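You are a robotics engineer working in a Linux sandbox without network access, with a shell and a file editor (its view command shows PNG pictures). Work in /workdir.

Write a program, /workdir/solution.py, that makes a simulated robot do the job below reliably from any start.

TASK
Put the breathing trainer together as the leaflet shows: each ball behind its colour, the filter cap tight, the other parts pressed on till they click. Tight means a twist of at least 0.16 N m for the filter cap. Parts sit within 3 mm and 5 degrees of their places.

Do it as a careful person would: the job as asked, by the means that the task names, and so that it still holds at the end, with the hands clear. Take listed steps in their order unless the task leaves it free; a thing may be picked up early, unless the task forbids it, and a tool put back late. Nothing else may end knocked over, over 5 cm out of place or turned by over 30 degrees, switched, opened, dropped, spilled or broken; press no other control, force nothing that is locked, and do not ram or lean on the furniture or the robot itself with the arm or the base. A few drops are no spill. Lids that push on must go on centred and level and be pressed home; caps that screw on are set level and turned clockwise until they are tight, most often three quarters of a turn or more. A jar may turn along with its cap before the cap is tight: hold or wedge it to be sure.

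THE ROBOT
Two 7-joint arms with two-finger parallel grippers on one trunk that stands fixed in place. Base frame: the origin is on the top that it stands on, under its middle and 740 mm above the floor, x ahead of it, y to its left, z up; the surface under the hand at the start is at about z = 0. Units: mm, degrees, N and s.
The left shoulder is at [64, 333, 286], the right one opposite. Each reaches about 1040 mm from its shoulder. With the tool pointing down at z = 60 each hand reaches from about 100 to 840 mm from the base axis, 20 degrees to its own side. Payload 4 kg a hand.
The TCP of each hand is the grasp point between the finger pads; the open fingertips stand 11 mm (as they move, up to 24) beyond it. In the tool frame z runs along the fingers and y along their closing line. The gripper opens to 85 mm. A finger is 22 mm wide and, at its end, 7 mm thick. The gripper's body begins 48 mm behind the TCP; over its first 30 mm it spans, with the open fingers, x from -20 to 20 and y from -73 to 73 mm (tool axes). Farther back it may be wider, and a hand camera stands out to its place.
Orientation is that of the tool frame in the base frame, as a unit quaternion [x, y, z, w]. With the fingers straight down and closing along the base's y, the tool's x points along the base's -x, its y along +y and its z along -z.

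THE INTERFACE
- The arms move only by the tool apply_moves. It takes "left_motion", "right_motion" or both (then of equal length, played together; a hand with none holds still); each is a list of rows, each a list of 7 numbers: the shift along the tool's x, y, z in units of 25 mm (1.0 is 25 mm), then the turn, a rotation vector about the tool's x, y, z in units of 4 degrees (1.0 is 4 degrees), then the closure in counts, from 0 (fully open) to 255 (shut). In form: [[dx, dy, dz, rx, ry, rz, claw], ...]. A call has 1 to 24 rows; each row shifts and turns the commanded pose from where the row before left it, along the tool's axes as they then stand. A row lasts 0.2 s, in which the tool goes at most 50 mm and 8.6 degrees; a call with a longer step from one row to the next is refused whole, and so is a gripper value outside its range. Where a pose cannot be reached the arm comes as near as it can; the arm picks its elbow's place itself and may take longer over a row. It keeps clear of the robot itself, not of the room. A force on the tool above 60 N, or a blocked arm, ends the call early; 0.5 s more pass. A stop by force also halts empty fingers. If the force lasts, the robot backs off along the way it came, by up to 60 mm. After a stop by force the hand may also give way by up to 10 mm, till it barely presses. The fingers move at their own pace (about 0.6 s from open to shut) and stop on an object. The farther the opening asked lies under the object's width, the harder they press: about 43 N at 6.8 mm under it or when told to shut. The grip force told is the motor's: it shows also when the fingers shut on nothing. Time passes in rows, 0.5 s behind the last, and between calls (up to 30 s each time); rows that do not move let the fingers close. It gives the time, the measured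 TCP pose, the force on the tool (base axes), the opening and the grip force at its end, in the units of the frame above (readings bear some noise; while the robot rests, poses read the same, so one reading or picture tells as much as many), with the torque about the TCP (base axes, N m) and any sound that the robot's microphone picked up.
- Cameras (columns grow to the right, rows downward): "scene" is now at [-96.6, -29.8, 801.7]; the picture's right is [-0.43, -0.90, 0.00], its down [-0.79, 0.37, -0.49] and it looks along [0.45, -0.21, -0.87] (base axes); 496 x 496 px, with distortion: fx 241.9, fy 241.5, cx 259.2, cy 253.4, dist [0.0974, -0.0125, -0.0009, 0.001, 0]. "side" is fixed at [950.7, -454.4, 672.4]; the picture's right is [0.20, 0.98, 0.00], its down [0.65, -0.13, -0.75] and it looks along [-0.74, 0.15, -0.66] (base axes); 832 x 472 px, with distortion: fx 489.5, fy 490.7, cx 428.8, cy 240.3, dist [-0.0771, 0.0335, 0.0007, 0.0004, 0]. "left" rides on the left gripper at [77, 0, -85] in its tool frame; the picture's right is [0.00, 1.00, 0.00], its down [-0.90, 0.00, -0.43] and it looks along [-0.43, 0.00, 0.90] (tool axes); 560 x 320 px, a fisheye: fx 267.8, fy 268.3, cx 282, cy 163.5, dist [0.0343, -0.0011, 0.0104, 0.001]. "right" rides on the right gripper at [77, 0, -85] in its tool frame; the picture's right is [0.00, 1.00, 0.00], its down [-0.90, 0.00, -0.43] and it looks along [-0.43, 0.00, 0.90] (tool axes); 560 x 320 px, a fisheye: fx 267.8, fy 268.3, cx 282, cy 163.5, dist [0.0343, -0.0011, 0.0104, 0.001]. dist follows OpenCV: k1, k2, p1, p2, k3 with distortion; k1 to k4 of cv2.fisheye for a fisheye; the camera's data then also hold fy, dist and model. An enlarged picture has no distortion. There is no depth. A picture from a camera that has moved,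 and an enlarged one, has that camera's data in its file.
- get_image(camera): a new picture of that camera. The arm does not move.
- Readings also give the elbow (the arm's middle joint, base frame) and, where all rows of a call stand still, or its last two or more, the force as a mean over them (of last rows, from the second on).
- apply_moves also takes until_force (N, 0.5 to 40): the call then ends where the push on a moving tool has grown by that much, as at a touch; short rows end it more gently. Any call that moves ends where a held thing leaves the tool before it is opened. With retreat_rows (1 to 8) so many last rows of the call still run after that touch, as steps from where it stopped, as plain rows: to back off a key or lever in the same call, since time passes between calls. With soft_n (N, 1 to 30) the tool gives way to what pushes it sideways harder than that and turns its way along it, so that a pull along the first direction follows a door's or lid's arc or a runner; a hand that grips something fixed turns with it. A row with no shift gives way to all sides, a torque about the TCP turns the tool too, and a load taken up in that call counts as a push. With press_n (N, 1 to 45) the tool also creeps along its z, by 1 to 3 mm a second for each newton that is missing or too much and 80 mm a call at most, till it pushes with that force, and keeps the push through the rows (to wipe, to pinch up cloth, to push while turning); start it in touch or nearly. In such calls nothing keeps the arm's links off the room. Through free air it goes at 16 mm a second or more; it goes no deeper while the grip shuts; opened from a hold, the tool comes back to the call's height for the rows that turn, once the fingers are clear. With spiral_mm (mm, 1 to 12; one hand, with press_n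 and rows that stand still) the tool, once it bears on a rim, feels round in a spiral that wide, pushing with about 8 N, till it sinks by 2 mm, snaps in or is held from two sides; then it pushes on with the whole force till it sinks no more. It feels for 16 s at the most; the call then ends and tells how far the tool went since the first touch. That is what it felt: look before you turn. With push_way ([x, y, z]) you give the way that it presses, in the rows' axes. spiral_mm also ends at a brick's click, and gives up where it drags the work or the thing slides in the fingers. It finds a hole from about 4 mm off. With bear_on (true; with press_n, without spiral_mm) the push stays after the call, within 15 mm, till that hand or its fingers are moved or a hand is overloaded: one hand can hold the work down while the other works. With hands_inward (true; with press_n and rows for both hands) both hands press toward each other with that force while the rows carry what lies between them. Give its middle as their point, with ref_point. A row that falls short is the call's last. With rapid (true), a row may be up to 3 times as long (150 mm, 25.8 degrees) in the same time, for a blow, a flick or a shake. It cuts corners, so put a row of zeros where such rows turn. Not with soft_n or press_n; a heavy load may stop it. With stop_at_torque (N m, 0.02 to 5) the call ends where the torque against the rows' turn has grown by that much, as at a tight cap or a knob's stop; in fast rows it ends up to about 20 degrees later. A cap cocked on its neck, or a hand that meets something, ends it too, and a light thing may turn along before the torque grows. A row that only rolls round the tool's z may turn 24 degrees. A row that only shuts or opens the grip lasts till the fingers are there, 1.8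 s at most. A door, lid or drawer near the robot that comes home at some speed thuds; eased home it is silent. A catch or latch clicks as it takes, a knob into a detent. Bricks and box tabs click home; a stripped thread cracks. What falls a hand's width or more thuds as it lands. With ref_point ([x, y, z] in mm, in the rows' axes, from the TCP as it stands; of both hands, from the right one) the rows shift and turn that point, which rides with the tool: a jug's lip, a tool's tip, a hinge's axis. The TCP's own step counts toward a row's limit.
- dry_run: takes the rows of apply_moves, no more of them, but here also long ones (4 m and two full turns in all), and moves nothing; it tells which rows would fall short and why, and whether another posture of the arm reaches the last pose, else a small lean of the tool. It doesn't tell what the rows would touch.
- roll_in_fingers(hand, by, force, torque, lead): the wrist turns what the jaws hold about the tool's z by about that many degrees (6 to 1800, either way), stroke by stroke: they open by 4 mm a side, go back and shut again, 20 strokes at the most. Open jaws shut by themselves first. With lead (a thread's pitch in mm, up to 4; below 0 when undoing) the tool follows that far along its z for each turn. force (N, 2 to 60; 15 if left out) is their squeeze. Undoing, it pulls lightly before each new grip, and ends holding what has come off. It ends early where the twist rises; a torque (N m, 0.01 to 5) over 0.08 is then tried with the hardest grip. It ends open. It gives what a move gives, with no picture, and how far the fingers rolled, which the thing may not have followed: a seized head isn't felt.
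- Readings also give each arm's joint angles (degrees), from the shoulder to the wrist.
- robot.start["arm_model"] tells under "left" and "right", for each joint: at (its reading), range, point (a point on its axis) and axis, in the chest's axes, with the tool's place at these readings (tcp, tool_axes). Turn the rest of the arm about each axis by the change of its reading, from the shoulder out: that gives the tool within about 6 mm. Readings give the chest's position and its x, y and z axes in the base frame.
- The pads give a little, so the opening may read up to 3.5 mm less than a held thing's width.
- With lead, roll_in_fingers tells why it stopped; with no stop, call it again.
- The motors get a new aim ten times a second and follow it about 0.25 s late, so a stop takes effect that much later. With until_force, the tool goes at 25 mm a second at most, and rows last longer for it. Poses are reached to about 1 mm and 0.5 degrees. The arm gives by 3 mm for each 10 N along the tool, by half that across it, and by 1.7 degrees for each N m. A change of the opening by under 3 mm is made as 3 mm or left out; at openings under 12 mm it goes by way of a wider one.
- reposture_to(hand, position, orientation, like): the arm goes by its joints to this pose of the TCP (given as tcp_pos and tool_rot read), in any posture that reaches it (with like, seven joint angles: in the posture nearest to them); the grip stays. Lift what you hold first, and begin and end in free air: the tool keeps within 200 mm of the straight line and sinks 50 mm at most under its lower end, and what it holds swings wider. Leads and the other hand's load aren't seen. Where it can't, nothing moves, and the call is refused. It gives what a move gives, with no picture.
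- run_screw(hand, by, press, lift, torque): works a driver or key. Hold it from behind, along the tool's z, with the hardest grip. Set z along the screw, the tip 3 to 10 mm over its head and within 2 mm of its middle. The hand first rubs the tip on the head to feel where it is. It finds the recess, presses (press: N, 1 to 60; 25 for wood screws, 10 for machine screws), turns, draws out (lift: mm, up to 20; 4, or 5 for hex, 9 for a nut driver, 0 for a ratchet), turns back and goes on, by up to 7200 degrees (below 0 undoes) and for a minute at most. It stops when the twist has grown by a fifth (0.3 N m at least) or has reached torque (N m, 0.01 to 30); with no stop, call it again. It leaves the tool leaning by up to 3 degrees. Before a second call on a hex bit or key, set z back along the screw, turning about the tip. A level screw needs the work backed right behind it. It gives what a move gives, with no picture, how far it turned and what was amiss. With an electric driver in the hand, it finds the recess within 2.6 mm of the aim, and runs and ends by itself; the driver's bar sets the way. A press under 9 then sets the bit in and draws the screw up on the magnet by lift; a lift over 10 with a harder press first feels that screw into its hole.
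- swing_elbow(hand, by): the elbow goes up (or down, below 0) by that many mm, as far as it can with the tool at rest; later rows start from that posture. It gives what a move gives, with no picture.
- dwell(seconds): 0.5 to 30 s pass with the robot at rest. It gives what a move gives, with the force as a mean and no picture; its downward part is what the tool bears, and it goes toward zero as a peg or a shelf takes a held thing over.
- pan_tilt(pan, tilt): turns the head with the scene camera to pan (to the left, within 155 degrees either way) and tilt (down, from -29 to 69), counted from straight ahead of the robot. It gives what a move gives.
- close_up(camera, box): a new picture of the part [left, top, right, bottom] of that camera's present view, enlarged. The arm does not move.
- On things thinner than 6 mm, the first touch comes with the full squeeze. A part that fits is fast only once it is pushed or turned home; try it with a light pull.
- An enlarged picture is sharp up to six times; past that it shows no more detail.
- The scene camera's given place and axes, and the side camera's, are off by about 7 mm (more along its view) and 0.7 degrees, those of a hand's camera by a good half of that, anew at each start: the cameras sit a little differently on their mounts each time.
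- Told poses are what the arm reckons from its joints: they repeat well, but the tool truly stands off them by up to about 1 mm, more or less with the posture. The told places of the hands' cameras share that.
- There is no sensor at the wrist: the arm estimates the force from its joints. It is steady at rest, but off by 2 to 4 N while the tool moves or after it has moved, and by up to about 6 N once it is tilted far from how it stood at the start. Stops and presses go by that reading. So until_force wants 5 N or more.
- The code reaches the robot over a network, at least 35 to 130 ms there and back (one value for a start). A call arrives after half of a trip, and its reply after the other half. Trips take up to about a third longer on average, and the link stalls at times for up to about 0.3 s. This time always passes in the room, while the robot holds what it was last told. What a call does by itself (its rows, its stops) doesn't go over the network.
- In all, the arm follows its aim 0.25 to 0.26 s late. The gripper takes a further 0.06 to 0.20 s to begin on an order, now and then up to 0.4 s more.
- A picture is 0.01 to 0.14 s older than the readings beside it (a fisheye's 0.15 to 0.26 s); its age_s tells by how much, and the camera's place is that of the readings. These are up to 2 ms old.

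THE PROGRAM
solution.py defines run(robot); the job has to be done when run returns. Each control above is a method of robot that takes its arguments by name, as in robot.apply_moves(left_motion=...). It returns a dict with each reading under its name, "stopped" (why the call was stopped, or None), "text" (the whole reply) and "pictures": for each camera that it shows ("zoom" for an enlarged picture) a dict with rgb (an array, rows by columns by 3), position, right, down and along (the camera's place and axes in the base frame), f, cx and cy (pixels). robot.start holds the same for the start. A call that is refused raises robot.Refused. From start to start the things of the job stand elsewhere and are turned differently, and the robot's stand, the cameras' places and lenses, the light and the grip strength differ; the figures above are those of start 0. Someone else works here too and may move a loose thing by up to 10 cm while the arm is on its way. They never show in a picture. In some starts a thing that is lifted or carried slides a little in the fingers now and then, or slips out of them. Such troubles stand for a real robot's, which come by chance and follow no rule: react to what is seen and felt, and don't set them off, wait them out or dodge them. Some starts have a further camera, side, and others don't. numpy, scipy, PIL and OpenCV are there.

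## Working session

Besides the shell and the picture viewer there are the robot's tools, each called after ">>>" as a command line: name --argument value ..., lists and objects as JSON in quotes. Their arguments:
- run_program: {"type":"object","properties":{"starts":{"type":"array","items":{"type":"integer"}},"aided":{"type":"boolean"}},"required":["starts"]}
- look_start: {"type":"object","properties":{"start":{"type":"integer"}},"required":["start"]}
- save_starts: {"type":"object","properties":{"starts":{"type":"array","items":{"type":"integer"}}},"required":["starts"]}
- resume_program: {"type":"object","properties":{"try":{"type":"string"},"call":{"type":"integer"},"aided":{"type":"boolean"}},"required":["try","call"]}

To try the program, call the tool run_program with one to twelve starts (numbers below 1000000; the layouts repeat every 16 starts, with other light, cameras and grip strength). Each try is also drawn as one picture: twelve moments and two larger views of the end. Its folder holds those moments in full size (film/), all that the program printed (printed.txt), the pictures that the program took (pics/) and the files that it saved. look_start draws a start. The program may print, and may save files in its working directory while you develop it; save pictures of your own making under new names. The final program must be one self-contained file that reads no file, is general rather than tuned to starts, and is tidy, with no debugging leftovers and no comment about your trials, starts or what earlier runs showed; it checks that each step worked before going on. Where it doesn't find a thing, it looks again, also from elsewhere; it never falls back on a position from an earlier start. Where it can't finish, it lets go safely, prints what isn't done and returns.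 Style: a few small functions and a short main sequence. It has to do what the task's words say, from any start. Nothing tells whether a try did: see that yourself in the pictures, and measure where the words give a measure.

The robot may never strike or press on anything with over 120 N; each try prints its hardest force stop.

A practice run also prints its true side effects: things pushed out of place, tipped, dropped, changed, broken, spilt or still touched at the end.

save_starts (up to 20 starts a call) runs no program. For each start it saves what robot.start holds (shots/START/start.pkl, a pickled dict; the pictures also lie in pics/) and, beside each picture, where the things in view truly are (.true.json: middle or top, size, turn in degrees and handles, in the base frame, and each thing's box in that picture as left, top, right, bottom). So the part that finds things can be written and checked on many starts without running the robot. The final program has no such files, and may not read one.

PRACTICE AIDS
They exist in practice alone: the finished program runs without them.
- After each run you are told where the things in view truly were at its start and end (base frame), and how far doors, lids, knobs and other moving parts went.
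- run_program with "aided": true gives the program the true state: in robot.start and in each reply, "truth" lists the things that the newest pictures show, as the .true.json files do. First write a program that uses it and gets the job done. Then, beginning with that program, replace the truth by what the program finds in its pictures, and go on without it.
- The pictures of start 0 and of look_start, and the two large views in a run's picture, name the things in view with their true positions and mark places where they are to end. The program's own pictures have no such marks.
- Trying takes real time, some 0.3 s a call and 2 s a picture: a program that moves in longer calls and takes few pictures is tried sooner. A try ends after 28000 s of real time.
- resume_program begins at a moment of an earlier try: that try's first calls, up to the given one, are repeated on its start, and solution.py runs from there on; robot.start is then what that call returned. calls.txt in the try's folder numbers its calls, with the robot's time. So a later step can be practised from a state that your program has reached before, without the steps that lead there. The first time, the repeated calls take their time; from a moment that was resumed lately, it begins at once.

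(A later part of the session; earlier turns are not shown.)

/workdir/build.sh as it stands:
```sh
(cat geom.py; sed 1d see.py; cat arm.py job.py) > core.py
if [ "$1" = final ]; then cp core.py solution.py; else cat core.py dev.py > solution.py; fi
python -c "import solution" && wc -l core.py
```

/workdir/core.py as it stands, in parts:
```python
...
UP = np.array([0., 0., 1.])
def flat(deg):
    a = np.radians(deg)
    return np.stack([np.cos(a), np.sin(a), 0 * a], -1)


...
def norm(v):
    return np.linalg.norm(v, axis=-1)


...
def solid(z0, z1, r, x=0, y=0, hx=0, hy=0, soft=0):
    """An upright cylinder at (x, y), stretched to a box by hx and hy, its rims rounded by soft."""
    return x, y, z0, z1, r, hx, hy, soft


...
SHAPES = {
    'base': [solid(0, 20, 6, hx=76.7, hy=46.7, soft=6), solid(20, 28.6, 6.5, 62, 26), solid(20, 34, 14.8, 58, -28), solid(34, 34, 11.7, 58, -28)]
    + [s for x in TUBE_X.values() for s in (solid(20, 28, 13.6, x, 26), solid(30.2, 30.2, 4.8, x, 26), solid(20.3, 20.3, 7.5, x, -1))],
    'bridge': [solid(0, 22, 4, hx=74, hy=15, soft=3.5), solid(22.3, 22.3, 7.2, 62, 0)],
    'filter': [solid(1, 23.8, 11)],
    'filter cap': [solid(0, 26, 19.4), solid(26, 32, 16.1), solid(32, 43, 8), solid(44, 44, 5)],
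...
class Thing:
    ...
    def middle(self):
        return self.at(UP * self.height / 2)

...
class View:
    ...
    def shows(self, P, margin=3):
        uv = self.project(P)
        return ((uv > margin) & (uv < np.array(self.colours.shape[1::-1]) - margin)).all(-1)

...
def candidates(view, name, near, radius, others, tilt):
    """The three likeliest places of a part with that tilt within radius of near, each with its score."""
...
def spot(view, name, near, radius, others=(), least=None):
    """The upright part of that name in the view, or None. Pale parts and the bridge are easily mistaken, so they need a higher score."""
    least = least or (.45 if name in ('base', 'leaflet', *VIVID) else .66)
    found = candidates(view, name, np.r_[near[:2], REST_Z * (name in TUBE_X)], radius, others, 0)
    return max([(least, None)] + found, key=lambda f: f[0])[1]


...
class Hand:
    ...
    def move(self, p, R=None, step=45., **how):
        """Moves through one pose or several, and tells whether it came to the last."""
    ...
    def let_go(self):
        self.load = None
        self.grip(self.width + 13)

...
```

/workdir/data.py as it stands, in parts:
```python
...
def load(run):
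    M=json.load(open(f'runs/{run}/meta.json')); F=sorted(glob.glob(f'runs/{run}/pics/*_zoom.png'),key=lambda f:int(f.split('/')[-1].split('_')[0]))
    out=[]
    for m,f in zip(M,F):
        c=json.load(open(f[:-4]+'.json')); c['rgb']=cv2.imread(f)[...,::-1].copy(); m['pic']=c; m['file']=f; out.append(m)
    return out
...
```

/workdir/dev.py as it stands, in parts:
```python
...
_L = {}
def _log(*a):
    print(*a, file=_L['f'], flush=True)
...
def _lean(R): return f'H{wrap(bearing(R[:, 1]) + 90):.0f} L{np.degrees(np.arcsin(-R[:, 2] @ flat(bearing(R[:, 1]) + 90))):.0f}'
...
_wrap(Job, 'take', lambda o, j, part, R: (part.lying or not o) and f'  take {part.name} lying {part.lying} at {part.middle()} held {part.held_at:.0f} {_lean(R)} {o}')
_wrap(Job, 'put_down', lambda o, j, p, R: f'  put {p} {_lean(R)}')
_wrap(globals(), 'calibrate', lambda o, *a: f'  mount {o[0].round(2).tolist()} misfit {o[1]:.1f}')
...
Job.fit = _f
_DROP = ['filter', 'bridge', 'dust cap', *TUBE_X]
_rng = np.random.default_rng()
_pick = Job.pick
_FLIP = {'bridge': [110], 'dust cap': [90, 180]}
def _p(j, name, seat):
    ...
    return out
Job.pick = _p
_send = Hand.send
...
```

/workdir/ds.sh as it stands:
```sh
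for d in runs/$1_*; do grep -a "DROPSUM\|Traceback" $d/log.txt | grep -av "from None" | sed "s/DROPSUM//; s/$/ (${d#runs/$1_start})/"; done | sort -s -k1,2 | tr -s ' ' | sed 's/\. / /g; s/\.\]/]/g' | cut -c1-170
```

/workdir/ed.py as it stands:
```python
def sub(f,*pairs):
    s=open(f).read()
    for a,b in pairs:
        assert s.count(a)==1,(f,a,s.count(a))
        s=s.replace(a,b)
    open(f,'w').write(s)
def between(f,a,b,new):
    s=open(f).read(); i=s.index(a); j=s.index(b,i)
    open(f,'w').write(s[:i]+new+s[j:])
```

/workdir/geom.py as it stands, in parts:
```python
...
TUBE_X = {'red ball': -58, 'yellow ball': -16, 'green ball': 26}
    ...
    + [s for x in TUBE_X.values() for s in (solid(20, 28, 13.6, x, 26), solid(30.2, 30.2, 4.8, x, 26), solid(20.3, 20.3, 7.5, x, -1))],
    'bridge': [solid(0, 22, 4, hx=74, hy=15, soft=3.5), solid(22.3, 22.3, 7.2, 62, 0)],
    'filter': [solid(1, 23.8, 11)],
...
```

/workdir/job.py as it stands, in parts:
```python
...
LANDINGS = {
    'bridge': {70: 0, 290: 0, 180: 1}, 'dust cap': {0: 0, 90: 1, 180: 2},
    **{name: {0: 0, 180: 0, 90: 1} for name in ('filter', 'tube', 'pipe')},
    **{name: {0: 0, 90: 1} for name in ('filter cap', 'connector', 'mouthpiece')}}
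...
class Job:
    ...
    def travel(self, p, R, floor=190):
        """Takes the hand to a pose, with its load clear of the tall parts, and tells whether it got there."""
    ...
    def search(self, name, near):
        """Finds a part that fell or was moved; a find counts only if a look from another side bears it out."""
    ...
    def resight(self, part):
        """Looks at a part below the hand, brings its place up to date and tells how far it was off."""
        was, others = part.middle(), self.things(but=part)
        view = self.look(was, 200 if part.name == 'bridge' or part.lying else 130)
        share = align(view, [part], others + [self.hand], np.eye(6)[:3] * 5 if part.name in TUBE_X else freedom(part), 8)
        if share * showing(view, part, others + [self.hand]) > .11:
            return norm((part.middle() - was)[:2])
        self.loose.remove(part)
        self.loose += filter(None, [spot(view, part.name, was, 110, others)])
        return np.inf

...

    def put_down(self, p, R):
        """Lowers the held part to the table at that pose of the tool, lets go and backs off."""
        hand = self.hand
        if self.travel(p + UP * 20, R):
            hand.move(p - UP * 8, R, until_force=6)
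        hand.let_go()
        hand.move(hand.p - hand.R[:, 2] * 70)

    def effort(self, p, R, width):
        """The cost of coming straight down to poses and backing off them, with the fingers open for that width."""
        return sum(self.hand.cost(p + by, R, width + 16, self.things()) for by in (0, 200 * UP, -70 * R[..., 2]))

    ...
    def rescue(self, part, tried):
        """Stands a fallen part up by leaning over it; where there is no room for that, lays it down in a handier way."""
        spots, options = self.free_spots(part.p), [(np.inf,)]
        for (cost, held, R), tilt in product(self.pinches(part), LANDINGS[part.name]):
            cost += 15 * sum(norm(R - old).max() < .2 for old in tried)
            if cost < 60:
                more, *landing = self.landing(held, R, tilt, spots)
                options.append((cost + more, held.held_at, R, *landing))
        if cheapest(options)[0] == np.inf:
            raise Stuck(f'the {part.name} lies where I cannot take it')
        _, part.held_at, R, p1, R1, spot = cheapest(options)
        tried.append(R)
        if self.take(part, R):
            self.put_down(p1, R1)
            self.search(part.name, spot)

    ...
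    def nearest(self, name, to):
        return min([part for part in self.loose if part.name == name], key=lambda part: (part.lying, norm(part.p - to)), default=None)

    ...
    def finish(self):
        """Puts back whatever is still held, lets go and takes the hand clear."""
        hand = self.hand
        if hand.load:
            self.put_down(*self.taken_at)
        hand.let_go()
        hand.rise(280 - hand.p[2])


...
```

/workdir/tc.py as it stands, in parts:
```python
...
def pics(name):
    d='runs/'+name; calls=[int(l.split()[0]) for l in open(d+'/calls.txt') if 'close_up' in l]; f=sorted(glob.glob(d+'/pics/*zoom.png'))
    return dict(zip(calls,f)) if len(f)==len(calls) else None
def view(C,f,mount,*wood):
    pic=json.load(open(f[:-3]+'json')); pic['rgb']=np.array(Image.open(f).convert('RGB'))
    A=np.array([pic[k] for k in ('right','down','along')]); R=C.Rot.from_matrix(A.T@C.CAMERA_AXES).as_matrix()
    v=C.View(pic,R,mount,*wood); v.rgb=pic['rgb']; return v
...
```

View /workdir/m.png

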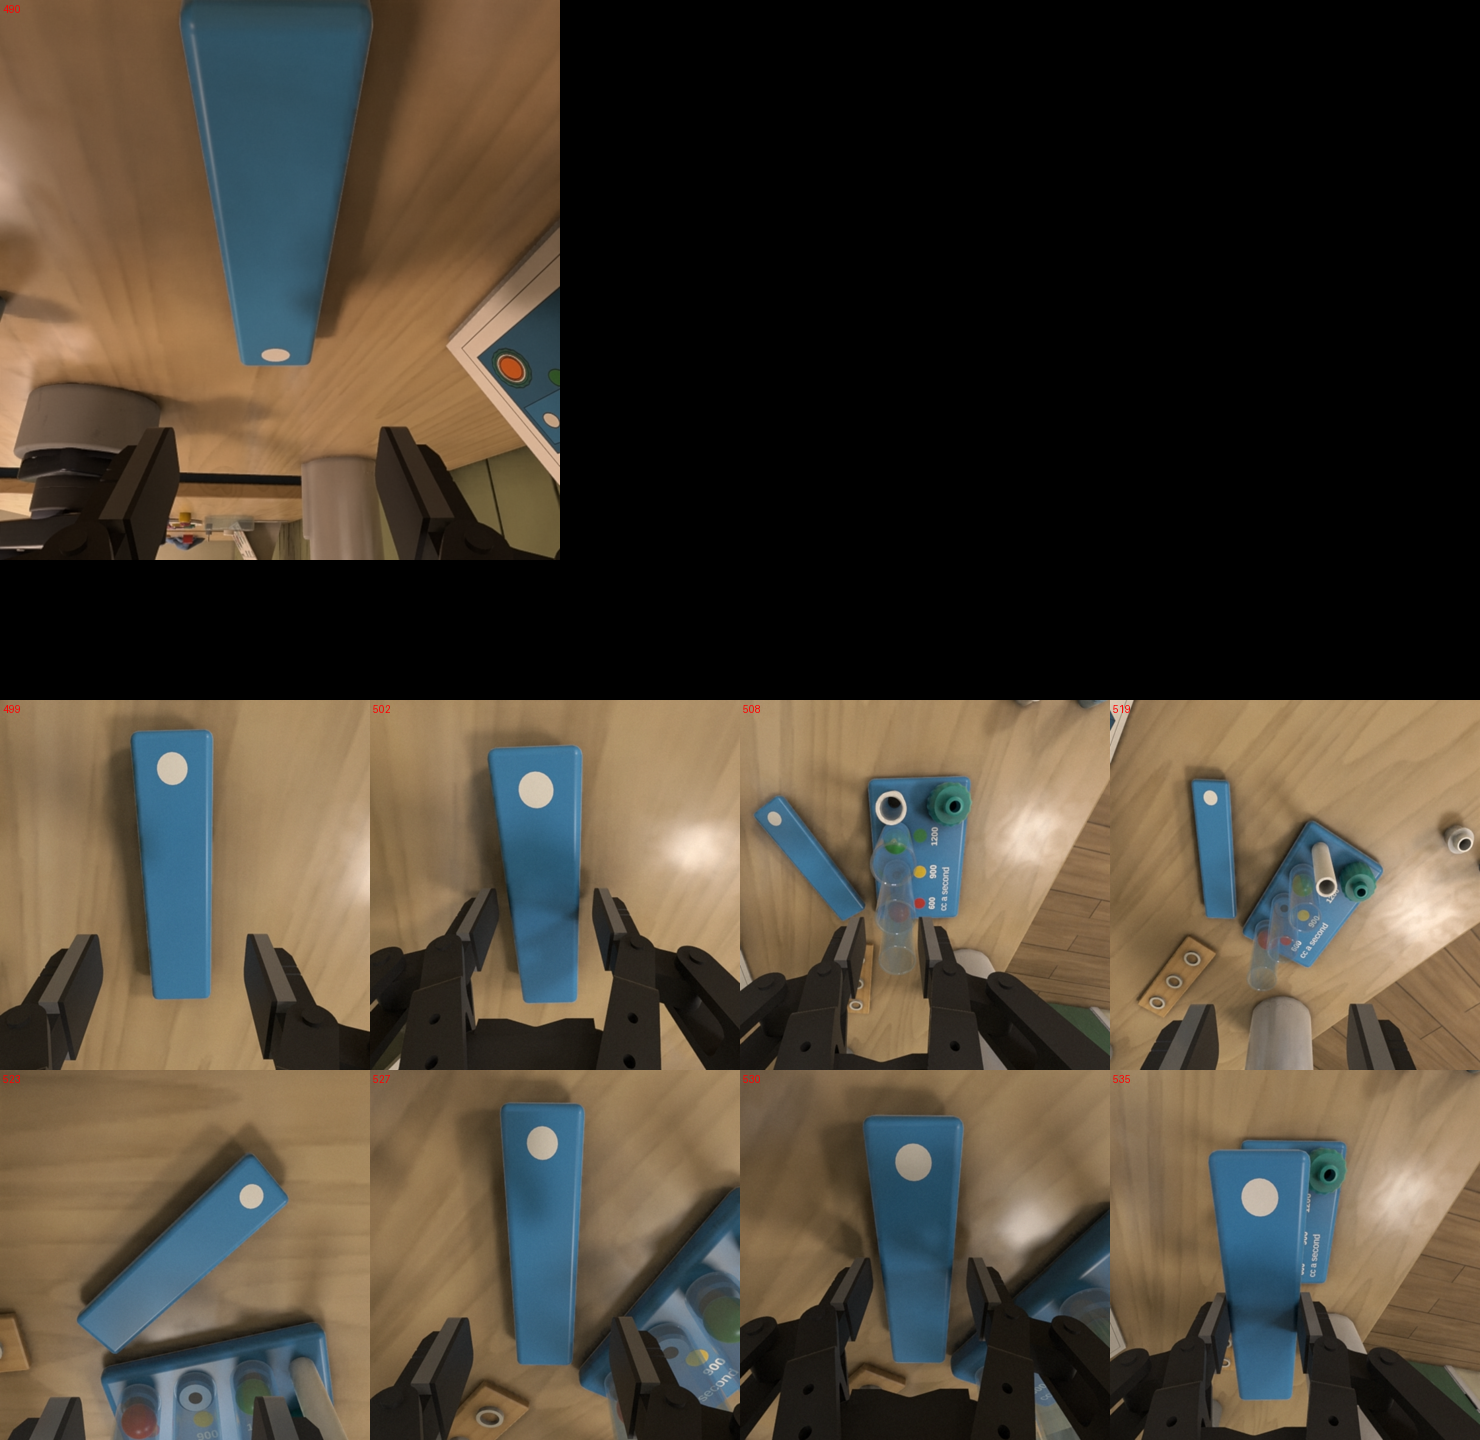

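```bash
cd /workdir && cat > tb.py <<'E'
from tc import *
import core as C
from core import solid,UP
M={'box':C.SHAPES['bridge'],'slab':[solid(8,22,4,hx=74,hy=15,soft=3.5),solid(22.3,22.3,7.2,62,0)]}
M['plugs']=M['slab']+[solid(0,8,13.8,x,0) for x in (-58,-16,26)]+[solid(0,8,6.5,62,0)]
def one(name):
    meta=json.load(open(f'runs/{name}/meta.json')); F=pics(name); out=[]
    if not F: return []
    m=np.array(meta[-1]['mount']); wood=C.WOOD+np.median([np.median(view(C,F[e['n']],m).colours,(0,1)) for e in meta[1:6]],0); k=0
    for e in meta[6:]:
        u=[u for u in e['truth'] or [] if u['name']=='top bridge' and u['centre'][2]<13]
        if not u or e['tag'] not in ('start','bridge'): continue
        u=u[0]; c=np.array(u['centre']); v=view(C,F[e['n']],m,wood)
        if not v.shows(c+C.flat(u['yaw'])*np.array([[70],[-70]])).all() or v.eye[2]<150: continue
        k+=1
        if k>9: break
        row=[u['tilt'],v.eye[2]]
        for S in M.values():
            C.SHAPES['bridge']=S
            for tilt in (0,180):
                s,t=max(C.candidates(v,'bridge',c*[1,1,0]+[3,2,0],30,[],tilt)+[(0,None)],key=lambda f:f[0]); row.append(s)
                if tilt==u['tilt']: err=C.norm((t.middle()-c)[:2]) if t else 99
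            row.append(err)
        out.append(row)
    return out
if __name__=='__main__':
    names=[d[5:] for d in sorted(glob.glob('runs/04[56]*'))]
    A=np.array([r for o in Pool(2).map(one,names) for r in o])
    for t in (0,180):
        B=A[A[:,0]==t]; print(t,len(B)); print(np.percentile(B[:,2:],[0,10,50,90,100],axis=0))
E
time python tb.py
```

```text
0 28
[[0.46 0.52 0.09 0.46 0.4  0.1  0.46 0.38 0.1 ]
 [0.63 0.75 0.46 0.94 0.41 0.31 0.94 0.61 0.31]
 [0.94 0.94 0.97 0.97 0.95 0.97 0.97 0.93 0.97]
 [0.98 0.97 2.18 0.98 0.97 2.41 0.98 0.96 2.41]
 [0.98 0.98 3.33 0.98 0.97 3.21 0.98 0.97 3.21]]
180 15
[[ 0.17  0.21  0.18  0.42  0.9   0.27  0.42  0.21  0.9 ]
 [ 0.21  0.28  0.64  0.43  0.93  0.64  0.43  0.23  1.48]
 [ 0.47  0.4   3.57  0.64  0.96  2.02  0.64  0.92  2.81]
 [ 0.65  0.72 26.94  0.77  0.97  3.04  0.77  0.97 10.12]
 [ 0.73  0.76 46.27  0.82  0.97  3.31  0.82  0.97 10.79]]
real	0m54.994s
user	1m36.886s
sys	0m0.881s
```

```bash
cd /workdir && python - <<'E'
from ed import *
sub('geom.py',("'bridge': [solid(0, 22, 4,","'bridge': [solid(8, 22, 4,"))
between('job.py','    def put_down(','    def effort(','''    def put_down(self, *poses):
        """Lowers the held part till it rests, lets go and backs off; where the pose is out of reach, it goes back where it was taken."""
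        hand = self.hand
        for p, R in (*poses, self.taken_at):
            if self.travel(p + UP * 20, R):
                break
        hand.move(hand.p * [1, 1, 0], until_force=6)
        hand.let_go()
        hand.move(hand.p - hand.R[:, 2] * 70)

''')
sub('job.py',("self.put_down(p1, R1)","self.put_down((p1, R1))"),("self.put_down(*self.taken_at)","self.put_down()"),
("        self.loose += filter(None, [spot(view, part.name, was, 110, others)])\n","        self.loose += filter(None, [not part.lying and spot(view, part.name, was, 110, others)])\n"))
sub('dev.py',("lambda o, j, p, R: f'  put {p} {_lean(R)}')","lambda o, j, *a: f'  put {[(p, _lean(R)) for p, R in a]}')"),
("_DROP = ['filter', 'bridge', 'dust cap', *TUBE_X]","_DROP = ['filter cap', 'pipe', 'bridge', 'connector', 'mouthpiece', 'dust cap']"))
between('dev.py',"_FLIP = {","Job.pick = _p",'''_FLIP = {'bridge': {110: 0, 250: 0, 0: 1}, 'dust cap': {180: 0, 90: 1, 0: 2}}
def _p(j, name, seat):
    if _L.get('todo') and name in _FLIP and _rng.random() < .7:
        _L.update(todo=None, drop='flip', rest=None); keep = LANDINGS[name]; LANDINGS[name] = _FLIP[name]; tried = []
        try:
            for _ in range(4):
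                if not j.nearest(name, j.base.p): j.search(name, j.hand.p)
                part = j.nearest(name, j.base.p)
                if part.tilt() > 170: break
                part.lying = True; j.rescue(part, tried)
        finally: LANDINGS[name] = keep
        _log('  DEV FLIPPED'); _L['rest'] = None
    out = _pick(j, name, seat)
    if _L.pop('todo', None): _L['arm'] = 1 + (_rng.random() < .22)
    return out
''')
E
sh build.sh
```

```text
1165 core.py
```

>>> run_program --starts '[154,155,156,157,158,159,160,161]' --aided true

```text
start 154: the program ran to its end; ended at 1813 s after 735 calls; force stops 0; side effects: none; picture: runs/047_start154/film.png
truly, at the start (base frame, mm): trainer base middle [250.0, -280.0, 17.0], turned -71.0 degrees; red ball middle [56.0, -211.0, 22.0], turned 37.0 degrees; yellow ball middle [-4.0, -131.0, 22.0], turned 37.0 degrees; green ball middle [26.0, -171.0, 22.0], turned 37.0 degrees; air filter middle [295.0, -486.0, 12.0], turned 24.0 degrees; clear tube middle [194.0, -101.0, 53.0], turned -29.0 degrees; clear tube middle [147.0, -164.0, 53.0], turned -62.0 degrees; clear tube middle [120.0, 11.0, 53.0], turned -74.0 degrees; air pipe middle [385.0, -357.0, 53.0], turned -69.0 degrees; top bridge middle [587.0, -443.0, 11.0], turned -5.0 degrees; filter cap middle [440.0, -460.0, 22.0], turned 57.0 degrees; ribbed connector middle [454.0, -382.0, 25.0], turned -39.0 degrees; mouthpiece middle [226.0, -532.0, 17.0], turned -45.0 degrees; dust cap middle [331.0, -640.0, 8.0], turned -44.0 degrees; leaflet middle [393.0, -83.0, 133.0], turned -44.0 degrees
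truly, at the end (base frame, mm): trainer base middle [243.0, -281.0, 17.0], turned -65.0 degrees; red ball middle [243.0, -217.0, 43.0], turned 20.0 degrees; yellow ball middle [260.0, -255.0, 43.0], turned -139.0 degrees; green ball middle [278.0, -292.0, 43.0], turned -19.0 degrees; air filter middle [243.0, -345.0, 35.0], turned 58.0 degrees; clear tube middle [260.0, -255.0, 73.0], turned -133.0 degrees; clear tube middle [243.0, -217.0, 73.0], turned -97.0 degrees; clear tube middle [278.0, -293.0, 73.0], turned -129.0 degrees; air pipe middle [293.0, -326.0, 73.0], turned -141.0 degrees; top bridge middle [267.0, -270.0, 128.0], turned -65.0 degrees; filter cap middle [243.0, -345.0, 42.0], turned 168.0 degrees; ribbed connector middle [243.0, -345.0, 77.0], turned 35.0 degrees; mouthpiece middle [233.0, -350.0, 113.0], turned 40.0 degrees; dust cap middle [331.0, -640.0, 8.0], turned -44.0 degrees; leaflet middle [393.0, -83.0, 133.0], turned -44.0 degrees; ball rest middle [27.0, -171.0, 6.0], turned -54.0 degrees
tilts [('air pipe', 180), ('mouthpiece', 37)]
clicks 6

start 155: the program ran to its end; ended at 1793 s after 678 calls; force stops 0; side effects: none; picture: runs/047_start155/film.png
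truly, at the start (base frame, mm): trainer base middle [334.0, -359.0, 17.0], turned -47.0 degrees; red ball middle [93.0, -186.0, 22.0], turned 34.0 degrees; yellow ball middle [37.0, -103.0, 22.0], turned 34.0 degrees; green ball middle [65.0, -144.0, 22.0], turned 34.0 degrees; air filter middle [264.0, -431.0, 12.0], turned 25.0 degrees; clear tube middle [159.0, -280.0, 53.0], turned -60.0 degrees; clear tube middle [265.0, -169.0, 53.0], turned -72.0 degrees; clear tube middle [170.0, -25.0, 53.0], turned -29.0 degrees; air pipe middle [398.0, -304.0, 53.0], turned -61.0 degrees; top bridge middle [585.0, -513.0, 11.0], turned -15.0 degrees; filter cap middle [449.0, -438.0, 22.0], turned 7.0 degrees; ribbed connector middle [317.0, -592.0, 25.0], turned -55.0 degrees; mouthpiece middle [252.0, -521.0, 17.0], turned -64.0 degrees; dust cap middle [440.0, -517.0, 8.0], turned -26.0 degrees; leaflet middle [535.0, -121.0, 133.0], turned -36.0 degrees
truly, at the end (base frame, mm): 
tilts []
clicks 6

start 156: the program ran to its end; ended at 1368 s after 699 calls; force stops 0; side effects: none; picture: runs/047_start156/film.png
truly, at the start (base frame, mm): trainer base middle [270.0, -310.0, 17.0], turned -27.0 degrees; red ball middle [84.0, -167.0, 22.0], turned 48.0 degrees; yellow ball middle [10.0, -100.0, 22.0], turned 48.0 degrees; green ball middle [47.0, -134.0, 22.0], turned 48.0 degrees; air filter middle [369.0, -406.0, 12.0], turned 27.0 degrees; clear tube middle [179.0, -160.0, 53.0], turned -29.0 degrees; clear tube middle [140.0, -90.0, 53.0], turned -42.0 degrees; clear tube middle [95.0, -5.0, 53.0], turned -43.0 degrees; air pipe middle [416.0, -390.0, 53.0], turned -37.0 degrees; top bridge middle [500.0, -461.0, 11.0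], turned -23.0 degrees; filter cap middle [417.0, -522.0, 22.0], turned 34.0 degrees; ribbed connector middle [418.0, -602.0, 25.0], turned -42.0 degrees; mouthpiece middle [266.0, -480.0, 17.0], turned -27.0 degrees; dust cap middle [286.0, -577.0, 8.0], turned -76.0 degrees; leaflet middle [524.0, -199.0, 133.0], turned -40.0 degrees
truly, at the end (base frame, mm): trainer base middle [264.0, -316.0, 17.0], turned -23.0 degrees; red ball middle [222.0, -269.0, 43.0], turned 1.0 degrees; yellow ball middle [259.0, -286.0, 43.0], turned 146.0 degrees; green ball middle [297.0, -303.0, 43.0], turned 8.0 degrees; air filter middle [307.0, -364.0, 35.0], turned 133.0 degrees; clear tube middle [221.0, -269.0, 73.0], turned -77.0 degrees; clear tube middle [260.0, -286.0, 73.0], turned -150.0 degrees; clear tube middle [298.0, -303.0, 73.0], turned -67.0 degrees; air pipe middle [331.0, -317.0, 73.0], turned 86.0 degrees; top bridge middle [274.0, -292.0, 128.0], turned -23.0 degrees; filter cap middle [307.0, -364.0, 42.0], turned 125.0 degrees; ribbed connector middle [307.0, -364.0, 77.0], turned 63.0 degrees; mouthpiece middle [307.0, -364.0, 109.0], turned 47.0 degrees; dust cap middle [307.0, -364.0, 123.0], turned -10.0 degrees; leaflet middle [524.0, -199.0, 133.0], turned -40.0 degrees; ball rest middle [48.0, -134.0, 6.0], turned -42.0 degrees
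tilts []
clicks 8

start 157: the program ran to its end; ended at 1857 s after 718 calls; force stops 0; side effects: trainer mouthpiece on the floor; picture: runs/047_start157/film.png
truly, at the start (base frame, mm): trainer base middle [230.0, -288.0, 17.0], turned -61.0 degrees; red ball middle [119.0, -167.0, 22.0], turned 50.0 degrees; yellow ball middle [43.0, -103.0, 22.0], turned 50.0 degrees; green ball middle [81.0, -135.0, 22.0], turned 50.0 degrees; air filter middle [343.0, -450.0, 12.0], turned 23.0 degrees; clear tube middle [263.0, -144.0, 53.0], turned -36.0 degrees; clear tube middle [193.0, -86.0, 53.0], turned -37.0 degrees; clear tube middle [223.0, -37.0, 53.0], turned -20.0 degrees; air pipe middle [397.0, -318.0, 53.0], turned -58.0 degrees; top bridge middle [547.0, -507.0, 11.0], turned -19.0 degrees; filter cap middle [391.0, -394.0, 22.0], turned 65.0 degrees; ribbed connector middle [458.0, -531.0, 25.0], turned -51.0 degrees; mouthpiece middle [314.0, -550.0, 17.0], turned -27.0 degrees; dust cap middle [419.0, -465.0, 8.0], turned -25.0 degrees; leaflet middle [499.0, -153.0, 133.0], turned -51.0 degrees
truly, at the end (base frame, mm): trainer base middle [227.0, -291.0, 17.0], turned -56.0 degrees; red ball middle [217.0, -227.0, 43.0], turned 35.0 degrees; yellow ball middle [239.0, -262.0, 43.0], turned -126.0 degrees; green ball middle [263.0, -298.0, 43.0], turned 4.0 degrees; air filter middle [237.0, -354.0, 35.0], turned 7.0 degrees; clear tube middle [216.0, -228.0, 73.0], turned -37.0 degrees; clear tube middle [240.0, -263.0, 73.0], turned -133.0 degrees; clear tube middle [263.0, -298.0, 73.0], turned -126.0 degrees; air pipe middle [283.0, -328.0, 73.0], turned -15.0 degrees; top bridge middle [249.0, -276.0, 128.0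], turned -56.0 degrees; filter cap middle [237.0, -354.0, 42.0], turned 16.0 degrees; ribbed connector middle [237.0, -354.0, 77.0], turned -136.0 degrees; mouthpiece middle [-227.0, -532.0, -726.0], turned -137.0 degrees; dust cap middle [419.0, -465.0, 8.0], turned -25.0 degrees; ball rest middle [81.0, -136.0, 6.0], turned -39.0 degrees; leaflet middle [499.0, -153.0, 133.0], turned -51.0 degrees
tilts [('air pipe', 180), ('ribbed connector', 1), ('mouthpiece', 83)]
clicks 6

start 158: the program ran to its end; ended at 1208 s after 680 calls; force stops 0; side effects: none; picture: runs/047_start158/film.png
truly, at the start (base frame, mm): trainer base middle [299.0, -309.0, 17.0], turned -57.0 degrees; red ball middle [133.0, -214.0, 22.0], turned 44.0 degrees; yellow ball middle [64.0, -142.0, 22.0], turned 44.0 degrees; green ball middle [98.0, -178.0, 22.0], turned 44.0 degrees; air filter middle [294.0, -508.0, 12.0], turned 49.0 degrees; clear tube middle [186.0, -108.0, 53.0], turned -49.0 degrees; clear tube middle [231.0, -52.0, 53.0], turned -50.0 degrees; clear tube middle [72.0, -67.0, 53.0], turned -24.0 degrees; air pipe middle [425.0, -266.0, 53.0], turned -43.0 degrees; top bridge middle [553.0, -511.0, 11.0], turned -41.0 degrees; filter cap middle [400.0, -403.0, 22.0], turned 13.0 degrees; ribbed connector middle [435.0, -460.0, 25.0], turned -79.0 degrees; mouthpiece middle [245.0, -489.0, 17.0], turned -51.0 degrees; dust cap middle [389.0, -514.0, 8.0], turned -67.0 degrees; leaflet middle [495.0, -148.0, 133.0], turned -44.0 degrees
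truly, at the end (base frame, mm): trainer base middle [299.0, -315.0, 17.0], turned -55.0 degrees; red ball middle [288.0, -252.0, 43.0], turned 49.0 degrees; yellow ball middle [311.0, -287.0, 43.0], turned -72.0 degrees; green ball middle [335.0, -321.0, 43.0], turned -72.0 degrees; air filter middle [310.0, -378.0, 35.0], turned 75.0 degrees; clear tube middle [287.0, -253.0, 73.0], turned -135.0 degrees; clear tube middle [311.0, -287.0, 73.0], turned -54.0 degrees; clear tube middle [335.0, -321.0, 73.0], turned -162.0 degrees; air pipe middle [356.0, -351.0, 73.0], turned 126.0 degrees; top bridge middle [320.0, -300.0, 128.0], turned -54.0 degrees; filter cap middle [311.0, -378.0, 42.0], turned 70.0 degrees; ribbed connector middle [311.0, -378.0, 77.0], turned -139.0 degrees; mouthpiece middle [311.0, -378.0, 109.0], turned 23.0 degrees; dust cap middle [311.0, -378.0, 123.0], turned -92.0 degrees; leaflet middle [495.0, -148.0, 133.0], turned -44.0 degrees; ball rest middle [99.0, -178.0, 6.0], turned -46.0 degrees
tilts [('air pipe', 180)]
clicks 8

start 159: the program ran to its end; ended at 1180 s after 497 calls; force stops 0; side effects: trainer cap on the floor; picture: runs/047_start159/film.png
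truly, at the start (base frame, mm): trainer base middle [309.0, -293.0, 17.0], turned -19.0 degrees; red ball middle [86.0, -182.0, 22.0], turned 46.0 degrees; yellow ball middle [15.0, -112.0, 22.0], turned 46.0 degrees; green ball middle [50.0, -147.0, 22.0], turned 46.0 degrees; air filter middle [370.0, -428.0, 12.0], turned 38.0 degrees; clear tube middle [227.0, -162.0, 53.0], turned -60.0 degrees; clear tube middle [143.0, -137.0, 53.0], turned -58.0 degrees; clear tube middle [185.0, -22.0, 53.0], turned -56.0 degrees; air pipe middle [424.0, -398.0, 53.0], turned -32.0 degrees; top bridge middle [531.0, -459.0, 11.0], turned -62.0 degrees; filter cap middle [265.0, -488.0, 22.0], turned 35.0 degrees; ribbed connector middle [377.0, -522.0, 25.0], turned -13.0 degrees; mouthpiece middle [324.0, -472.0, 17.0], turned -45.0 degrees; dust cap middle [495.0, -546.0, 8.0], turned -67.0 degrees; leaflet middle [533.0, -167.0, 133.0], turned -58.0 degrees; ball rest middle [50.0, -147.0, 6.0], turned -44.0 degrees
truly, at the end (base frame, mm): trainer base middle [309.0, -293.0, 17.0], turned -19.0 degrees; red ball middle [263.0, -250.0, 43.0], turned -23.0 degrees; yellow ball middle [303.0, -264.0, 43.0], turned 27.0 degrees; green ball middle [343.0, -275.0, 43.0], turned 56.0 degrees; air filter middle [356.0, -338.0, 38.0], turned 51.0 degrees; clear tube middle [263.0, -250.0, 73.0], turned -78.0 degrees; clear tube middle [302.0, -263.0, 73.0], turned -146.0 degrees; clear tube middle [342.0, -277.0, 73.0], turned -33.0 degrees; air pipe middle [376.0, -288.0, 73.0], turned 117.0 degrees; top bridge middle [814.0, -444.0, 11.0], turned 3.0 degrees; filter cap middle [-238.0, -1355.0, -721.0], turned -84.0 degrees; ribbed connector middle [377.0, -522.0,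 25.0], turned -13.0 degrees; mouthpiece middle [324.0, -472.0, 17.0], turned -45.0 degrees; dust cap middle [495.0, -546.0, 8.0], turned -67.0 degrees; leaflet middle [534.0, -167.0, 133.0], turned -57.0 degrees; ball rest middle [50.0, -147.0, 6.0], turned -44.0 degrees
tilts [('air filter', 1), ('filter cap', 129)]
clicks 4

start 160: the program ran to its end; ended at 1708 s after 788 calls; force stops 0; side effects: none; picture: runs/047_start160/film.png
truly, at the start (base frame, mm): trainer base middle [254.0, -342.0, 17.0], turned -25.0 degrees; red ball middle [111.0, -237.0, 22.0], turned 55.0 degrees; yellow ball middle [30.0, -180.0, 22.0], turned 55.0 degrees; green ball middle [71.0, -208.0, 22.0], turned 55.0 degrees; air filter middle [329.0, -470.0, 12.0], turned 31.0 degrees; clear tube middle [317.0, -157.0, 53.0], turned -48.0 degrees; clear tube middle [126.0, -142.0, 53.0], turned -16.0 degrees; clear tube middle [13.0, -101.0, 53.0], turned -80.0 degrees; air pipe middle [472.0, -464.0, 53.0], turned -66.0 degrees; top bridge middle [555.0, -392.0, 11.0], turned -32.0 degrees; filter cap middle [413.0, -536.0, 22.0], turned 61.0 degrees; ribbed connector middle [580.0, -536.0, 25.0], turned -67.0 degrees; mouthpiece middle [381.0, -412.0, 17.0], turned -43.0 degrees; dust cap middle [419.0, -652.0, 8.0], turned -79.0 degrees; leaflet middle [561.0, -161.0, 133.0], turned -47.0 degrees
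truly, at the end (base frame, mm): trainer base middle [252.0, -344.0, 17.0], turned -26.0 degrees; red ball middle [211.0, -295.0, 43.0], turned 9.0 degrees; yellow ball middle [247.0, -314.0, 43.0], turned -103.0 degrees; green ball middle [286.0, -332.0, 43.0], turned 13.0 degrees; air filter middle [293.0, -394.0, 35.0], turned 46.0 degrees; clear tube middle [211.0, -296.0, 73.0], turned -64.0 degrees; clear tube middle [249.0, -314.0, 73.0], turned -101.0 degrees; clear tube middle [287.0, -332.0, 73.0], turned 15.0 degrees; air pipe middle [319.0, -348.0, 73.0], turned 81.0 degrees; top bridge middle [263.0, -321.0, 128.0], turned -25.0 degrees; filter cap middle [293.0, -394.0, 42.0], turned -50.0 degrees; ribbed connector middle [293.0, -394.0, 77.0], turned -21.0 degrees; mouthpiece middle [293.0, -394.0, 109.0], turned -40.0 degrees; dust cap middle [293.0, -394.0, 122.0], turned -18.0 degrees; ball rest middle [71.0, -208.0, 6.0], turned -35.0 degrees; leaflet middle [561.0, -161.0, 133.0], turned -47.0 degrees
tilts [('air pipe', 180)]
clicks 8

start 161: the program ran to its end; ended at 1242 s after 670 calls; force stops 0; side effects: none; picture: runs/047_start161/film.png
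truly, at the start (base frame, mm): trainer base middle [285.0, -311.0, 17.0], turned -32.0 degrees; red ball middle [148.0, -245.0, 22.0], turned 64.0 degrees; yellow ball middle [58.0, -202.0, 22.0], turned 64.0 degrees; green ball middle [103.0, -223.0, 22.0], turned 64.0 degrees; air filter middle [350.0, -490.0, 12.0], turned 46.0 degrees; clear tube middle [164.0, -145.0, 53.0], turned -23.0 degrees; clear tube middle [210.0, -110.0, 53.0], turned -55.0 degrees; clear tube middle [232.0, -12.0, 53.0], turned -75.0 degrees; air pipe middle [401.0, -279.0, 53.0], turned -45.0 degrees; top bridge middle [553.0, -469.0, 11.0], turned -63.0 degrees; filter cap middle [413.0, -419.0, 22.0], turned 66.0 degrees; ribbed connector middle [448.0, -571.0, 25.0], turned -76.0 degrees; mouthpiece middle [185.0, -473.0, 17.0], turned -46.0 degrees; dust cap middle [311.0, -617.0, 8.0], turned -76.0 degrees; leaflet middle [550.0, -197.0, 133.0], turned -40.0 degrees; ball rest middle [103.0, -223.0, 6.0], turned -26.0 degrees
truly, at the end (base frame, mm): trainer base middle [282.0, -325.0, 17.0], turned -27.0 degrees; red ball middle [241.0, -276.0, 43.0], turned -26.0 degrees; yellow ball middle [278.0, -295.0, 43.0], turned -45.0 degrees; green ball middle [316.0, -313.0, 43.0], turned -97.0 degrees; air filter middle [321.0, -376.0, 36.0], turned 70.0 degrees; clear tube middle [242.0, -276.0, 73.0], turned -57.0 degrees; clear tube middle [280.0, -295.0, 73.0], turned -142.0 degrees; clear tube middle [317.0, -314.0, 73.0], turned -62.0 degrees; air pipe middle [349.0, -331.0, 73.0], turned -169.0 degrees; top bridge middle [294.0, -302.0, 128.0], turned -27.0 degrees; filter cap middle [321.0, -376.0, 42.0], turned -82.0 degrees; ribbed connector middle [321.0, -376.0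, 77.0], turned 159.0 degrees; mouthpiece middle [321.0, -376.0, 110.0], turned 74.0 degrees; dust cap middle [322.0, -376.0, 123.0], turned 46.0 degrees; ball rest middle [104.0, -223.0, 6.0], turned -26.0 degrees; leaflet middle [550.0, -197.0, 133.0], turned -40.0 degrees
tilts [('air pipe', 180), ('mouthpiece', 1), ('dust cap', 1)]
clicks 8
```

```bash
cd /workdir && sh ds.sh 047
```

```text
 bridge #371-492 from flip rests [527 16 10] tilt 0 -> I cannot find the bridge (159)
 bridge #382-466 from flip rests [275 -43 11] tilt 180 -> ok (161)
 bridge #407-511 from flip rests [ 124 -158 11] tilt 180 -> ok (160)
 bridge #413-539 from flip rests [-280 156 11] tilt 180 -> ok (155)
 bridge #419-459 from [121 84 196] rests [144 127 11] tilt 0 -> ok (158)
 bridge #430-471 from [156 16 197] rests [219 -12 11] tilt 0 -> ok (156)
 bridge #461-544 from flip rests [273 50 10] tilt 0 -> ok (154)
 bridge #477-558 from flip rests [179 -75 11] tilt 180 -> ok (157)
 connector #459-538 from [141 10 210] rests [133 138 12] tilt 90 -> ok (158)
 connector #466-544 from [151 -55 212] rests [94 75 12] tilt 90 -> ok (161)
 connector #471-516 from [ 58 -27 140] rests [ 57 -30 87] tilt 5 -> ok (156)
 connector #511-578 from [ 77 -23 212] rests [137 14 11] tilt 90 -> ok (160)
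 connector #539-565 from [ 58 -29 141] rests [ 57 -27 86] tilt 2 -> ok (155)
 connector #544-630 from [ 61 -24 143] rests [241 4 12] tilt 90 -> ok (154)
 connector #558-619 from [328 63 213] rests [347 21 12] tilt 90 -> ok (157)
 dust cap #600-693 from flip rests [211 -22 8] tilt 0 -> ok (156)
 dust cap #578-674 from flip rests [275 100 8] tilt 0 -> ok (158)
 dust cap #701-782 from flip rests [264 -96 8] tilt 0 -> ok (160)
 dust cap #569-664 from flip rests [175 44 8] tilt 0 -> ok (161)
 filter cap #73-217 from [196 106 198] rests [152 194 22] tilt 0 -> ok (154)
 filter cap #74-207 from [100 2 196] rests [159 149 20] tilt 90 -> ok (155)
 filter cap #102-238 from [113 -41 196] rests [ 326 -165 20] tilt 90 -> ok (156)
 filter cap #62-244 from [ 97 23 198] rests [21 92 20] tilt 90 -> ok (157)
 filter cap #60-200 from [ 66 -28 198] rests [139 -10 21] tilt 90 -> ok (158)
 filter cap #73-166 from [ 41 -162 195] rests [ -189 -1179 -721] tilt 129 -> I cannot find the filter cap (159)
 filter cap #91-223 from [130 -48 197] rests [264 -45 19] tilt 129 -> ok (160)
 filter cap #65-199 from [132 -22 198] rests [185 116 19] tilt 90 -> ok (161)
 mouthpiece #516-600 from [ 66 -74 214] rests [ 122 -151 15] tilt 106 -> ok (156)
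 mouthpiece #538-578 from [ 58 -27 182] rests [ 58 -29 119] tilt 3 -> ok (158)
 mouthpiece #544-569 from [ 59 -24 183] rests [ 59 -27 119] tilt 4 -> ok (161)
 mouthpiece #565-672 from [ 61 -74 212] rests None -> I cannot find the mouthpiece (155)
 mouthpiece #578-701 from [ 79 -23 214] rests [365 12 14] tilt 83 -> ok (160)
 mouthpiece #619-711 from [ 95 -16 214] rests [ -51 -512 -726] tilt 83 -> I cannot find the mouthpiece (157)
 mouthpiece #630-729 from [ 58 -25 182] rests [ 59 -36 114] tilt 32 -> I cannot find the mouthpiece (154)
 pipe #281-371 from [ 62 26 267] rests [162 -28 10] tilt 90 -> ok (159)
 pipe #321-382 from [ 80 58 262] rests [ 17 135 10] tilt 90 -> ok (161)
 pipe #331-413 from [ 63 23 160] rests [ 19 -18 28] tilt 90 -> ok (155)
 pipe #338-419 from [ 64 24 159] rests [161 34 10] tilt 90 -> ok (158)
 pipe #343-407 from [175 12 264] rests [191 82 10] tilt 90 -> ok (160)
 pipe #364-477 from [106 97 265] rests [126 32 10] tilt 90 -> ok (157)
 pipe #365-430 from [135 8 264] rests [206 41 10] tilt 90 -> ok (156)
 pipe #375-461 from [ 69 35 264] rests [146 2 10] tilt 90 -> ok (154)
```

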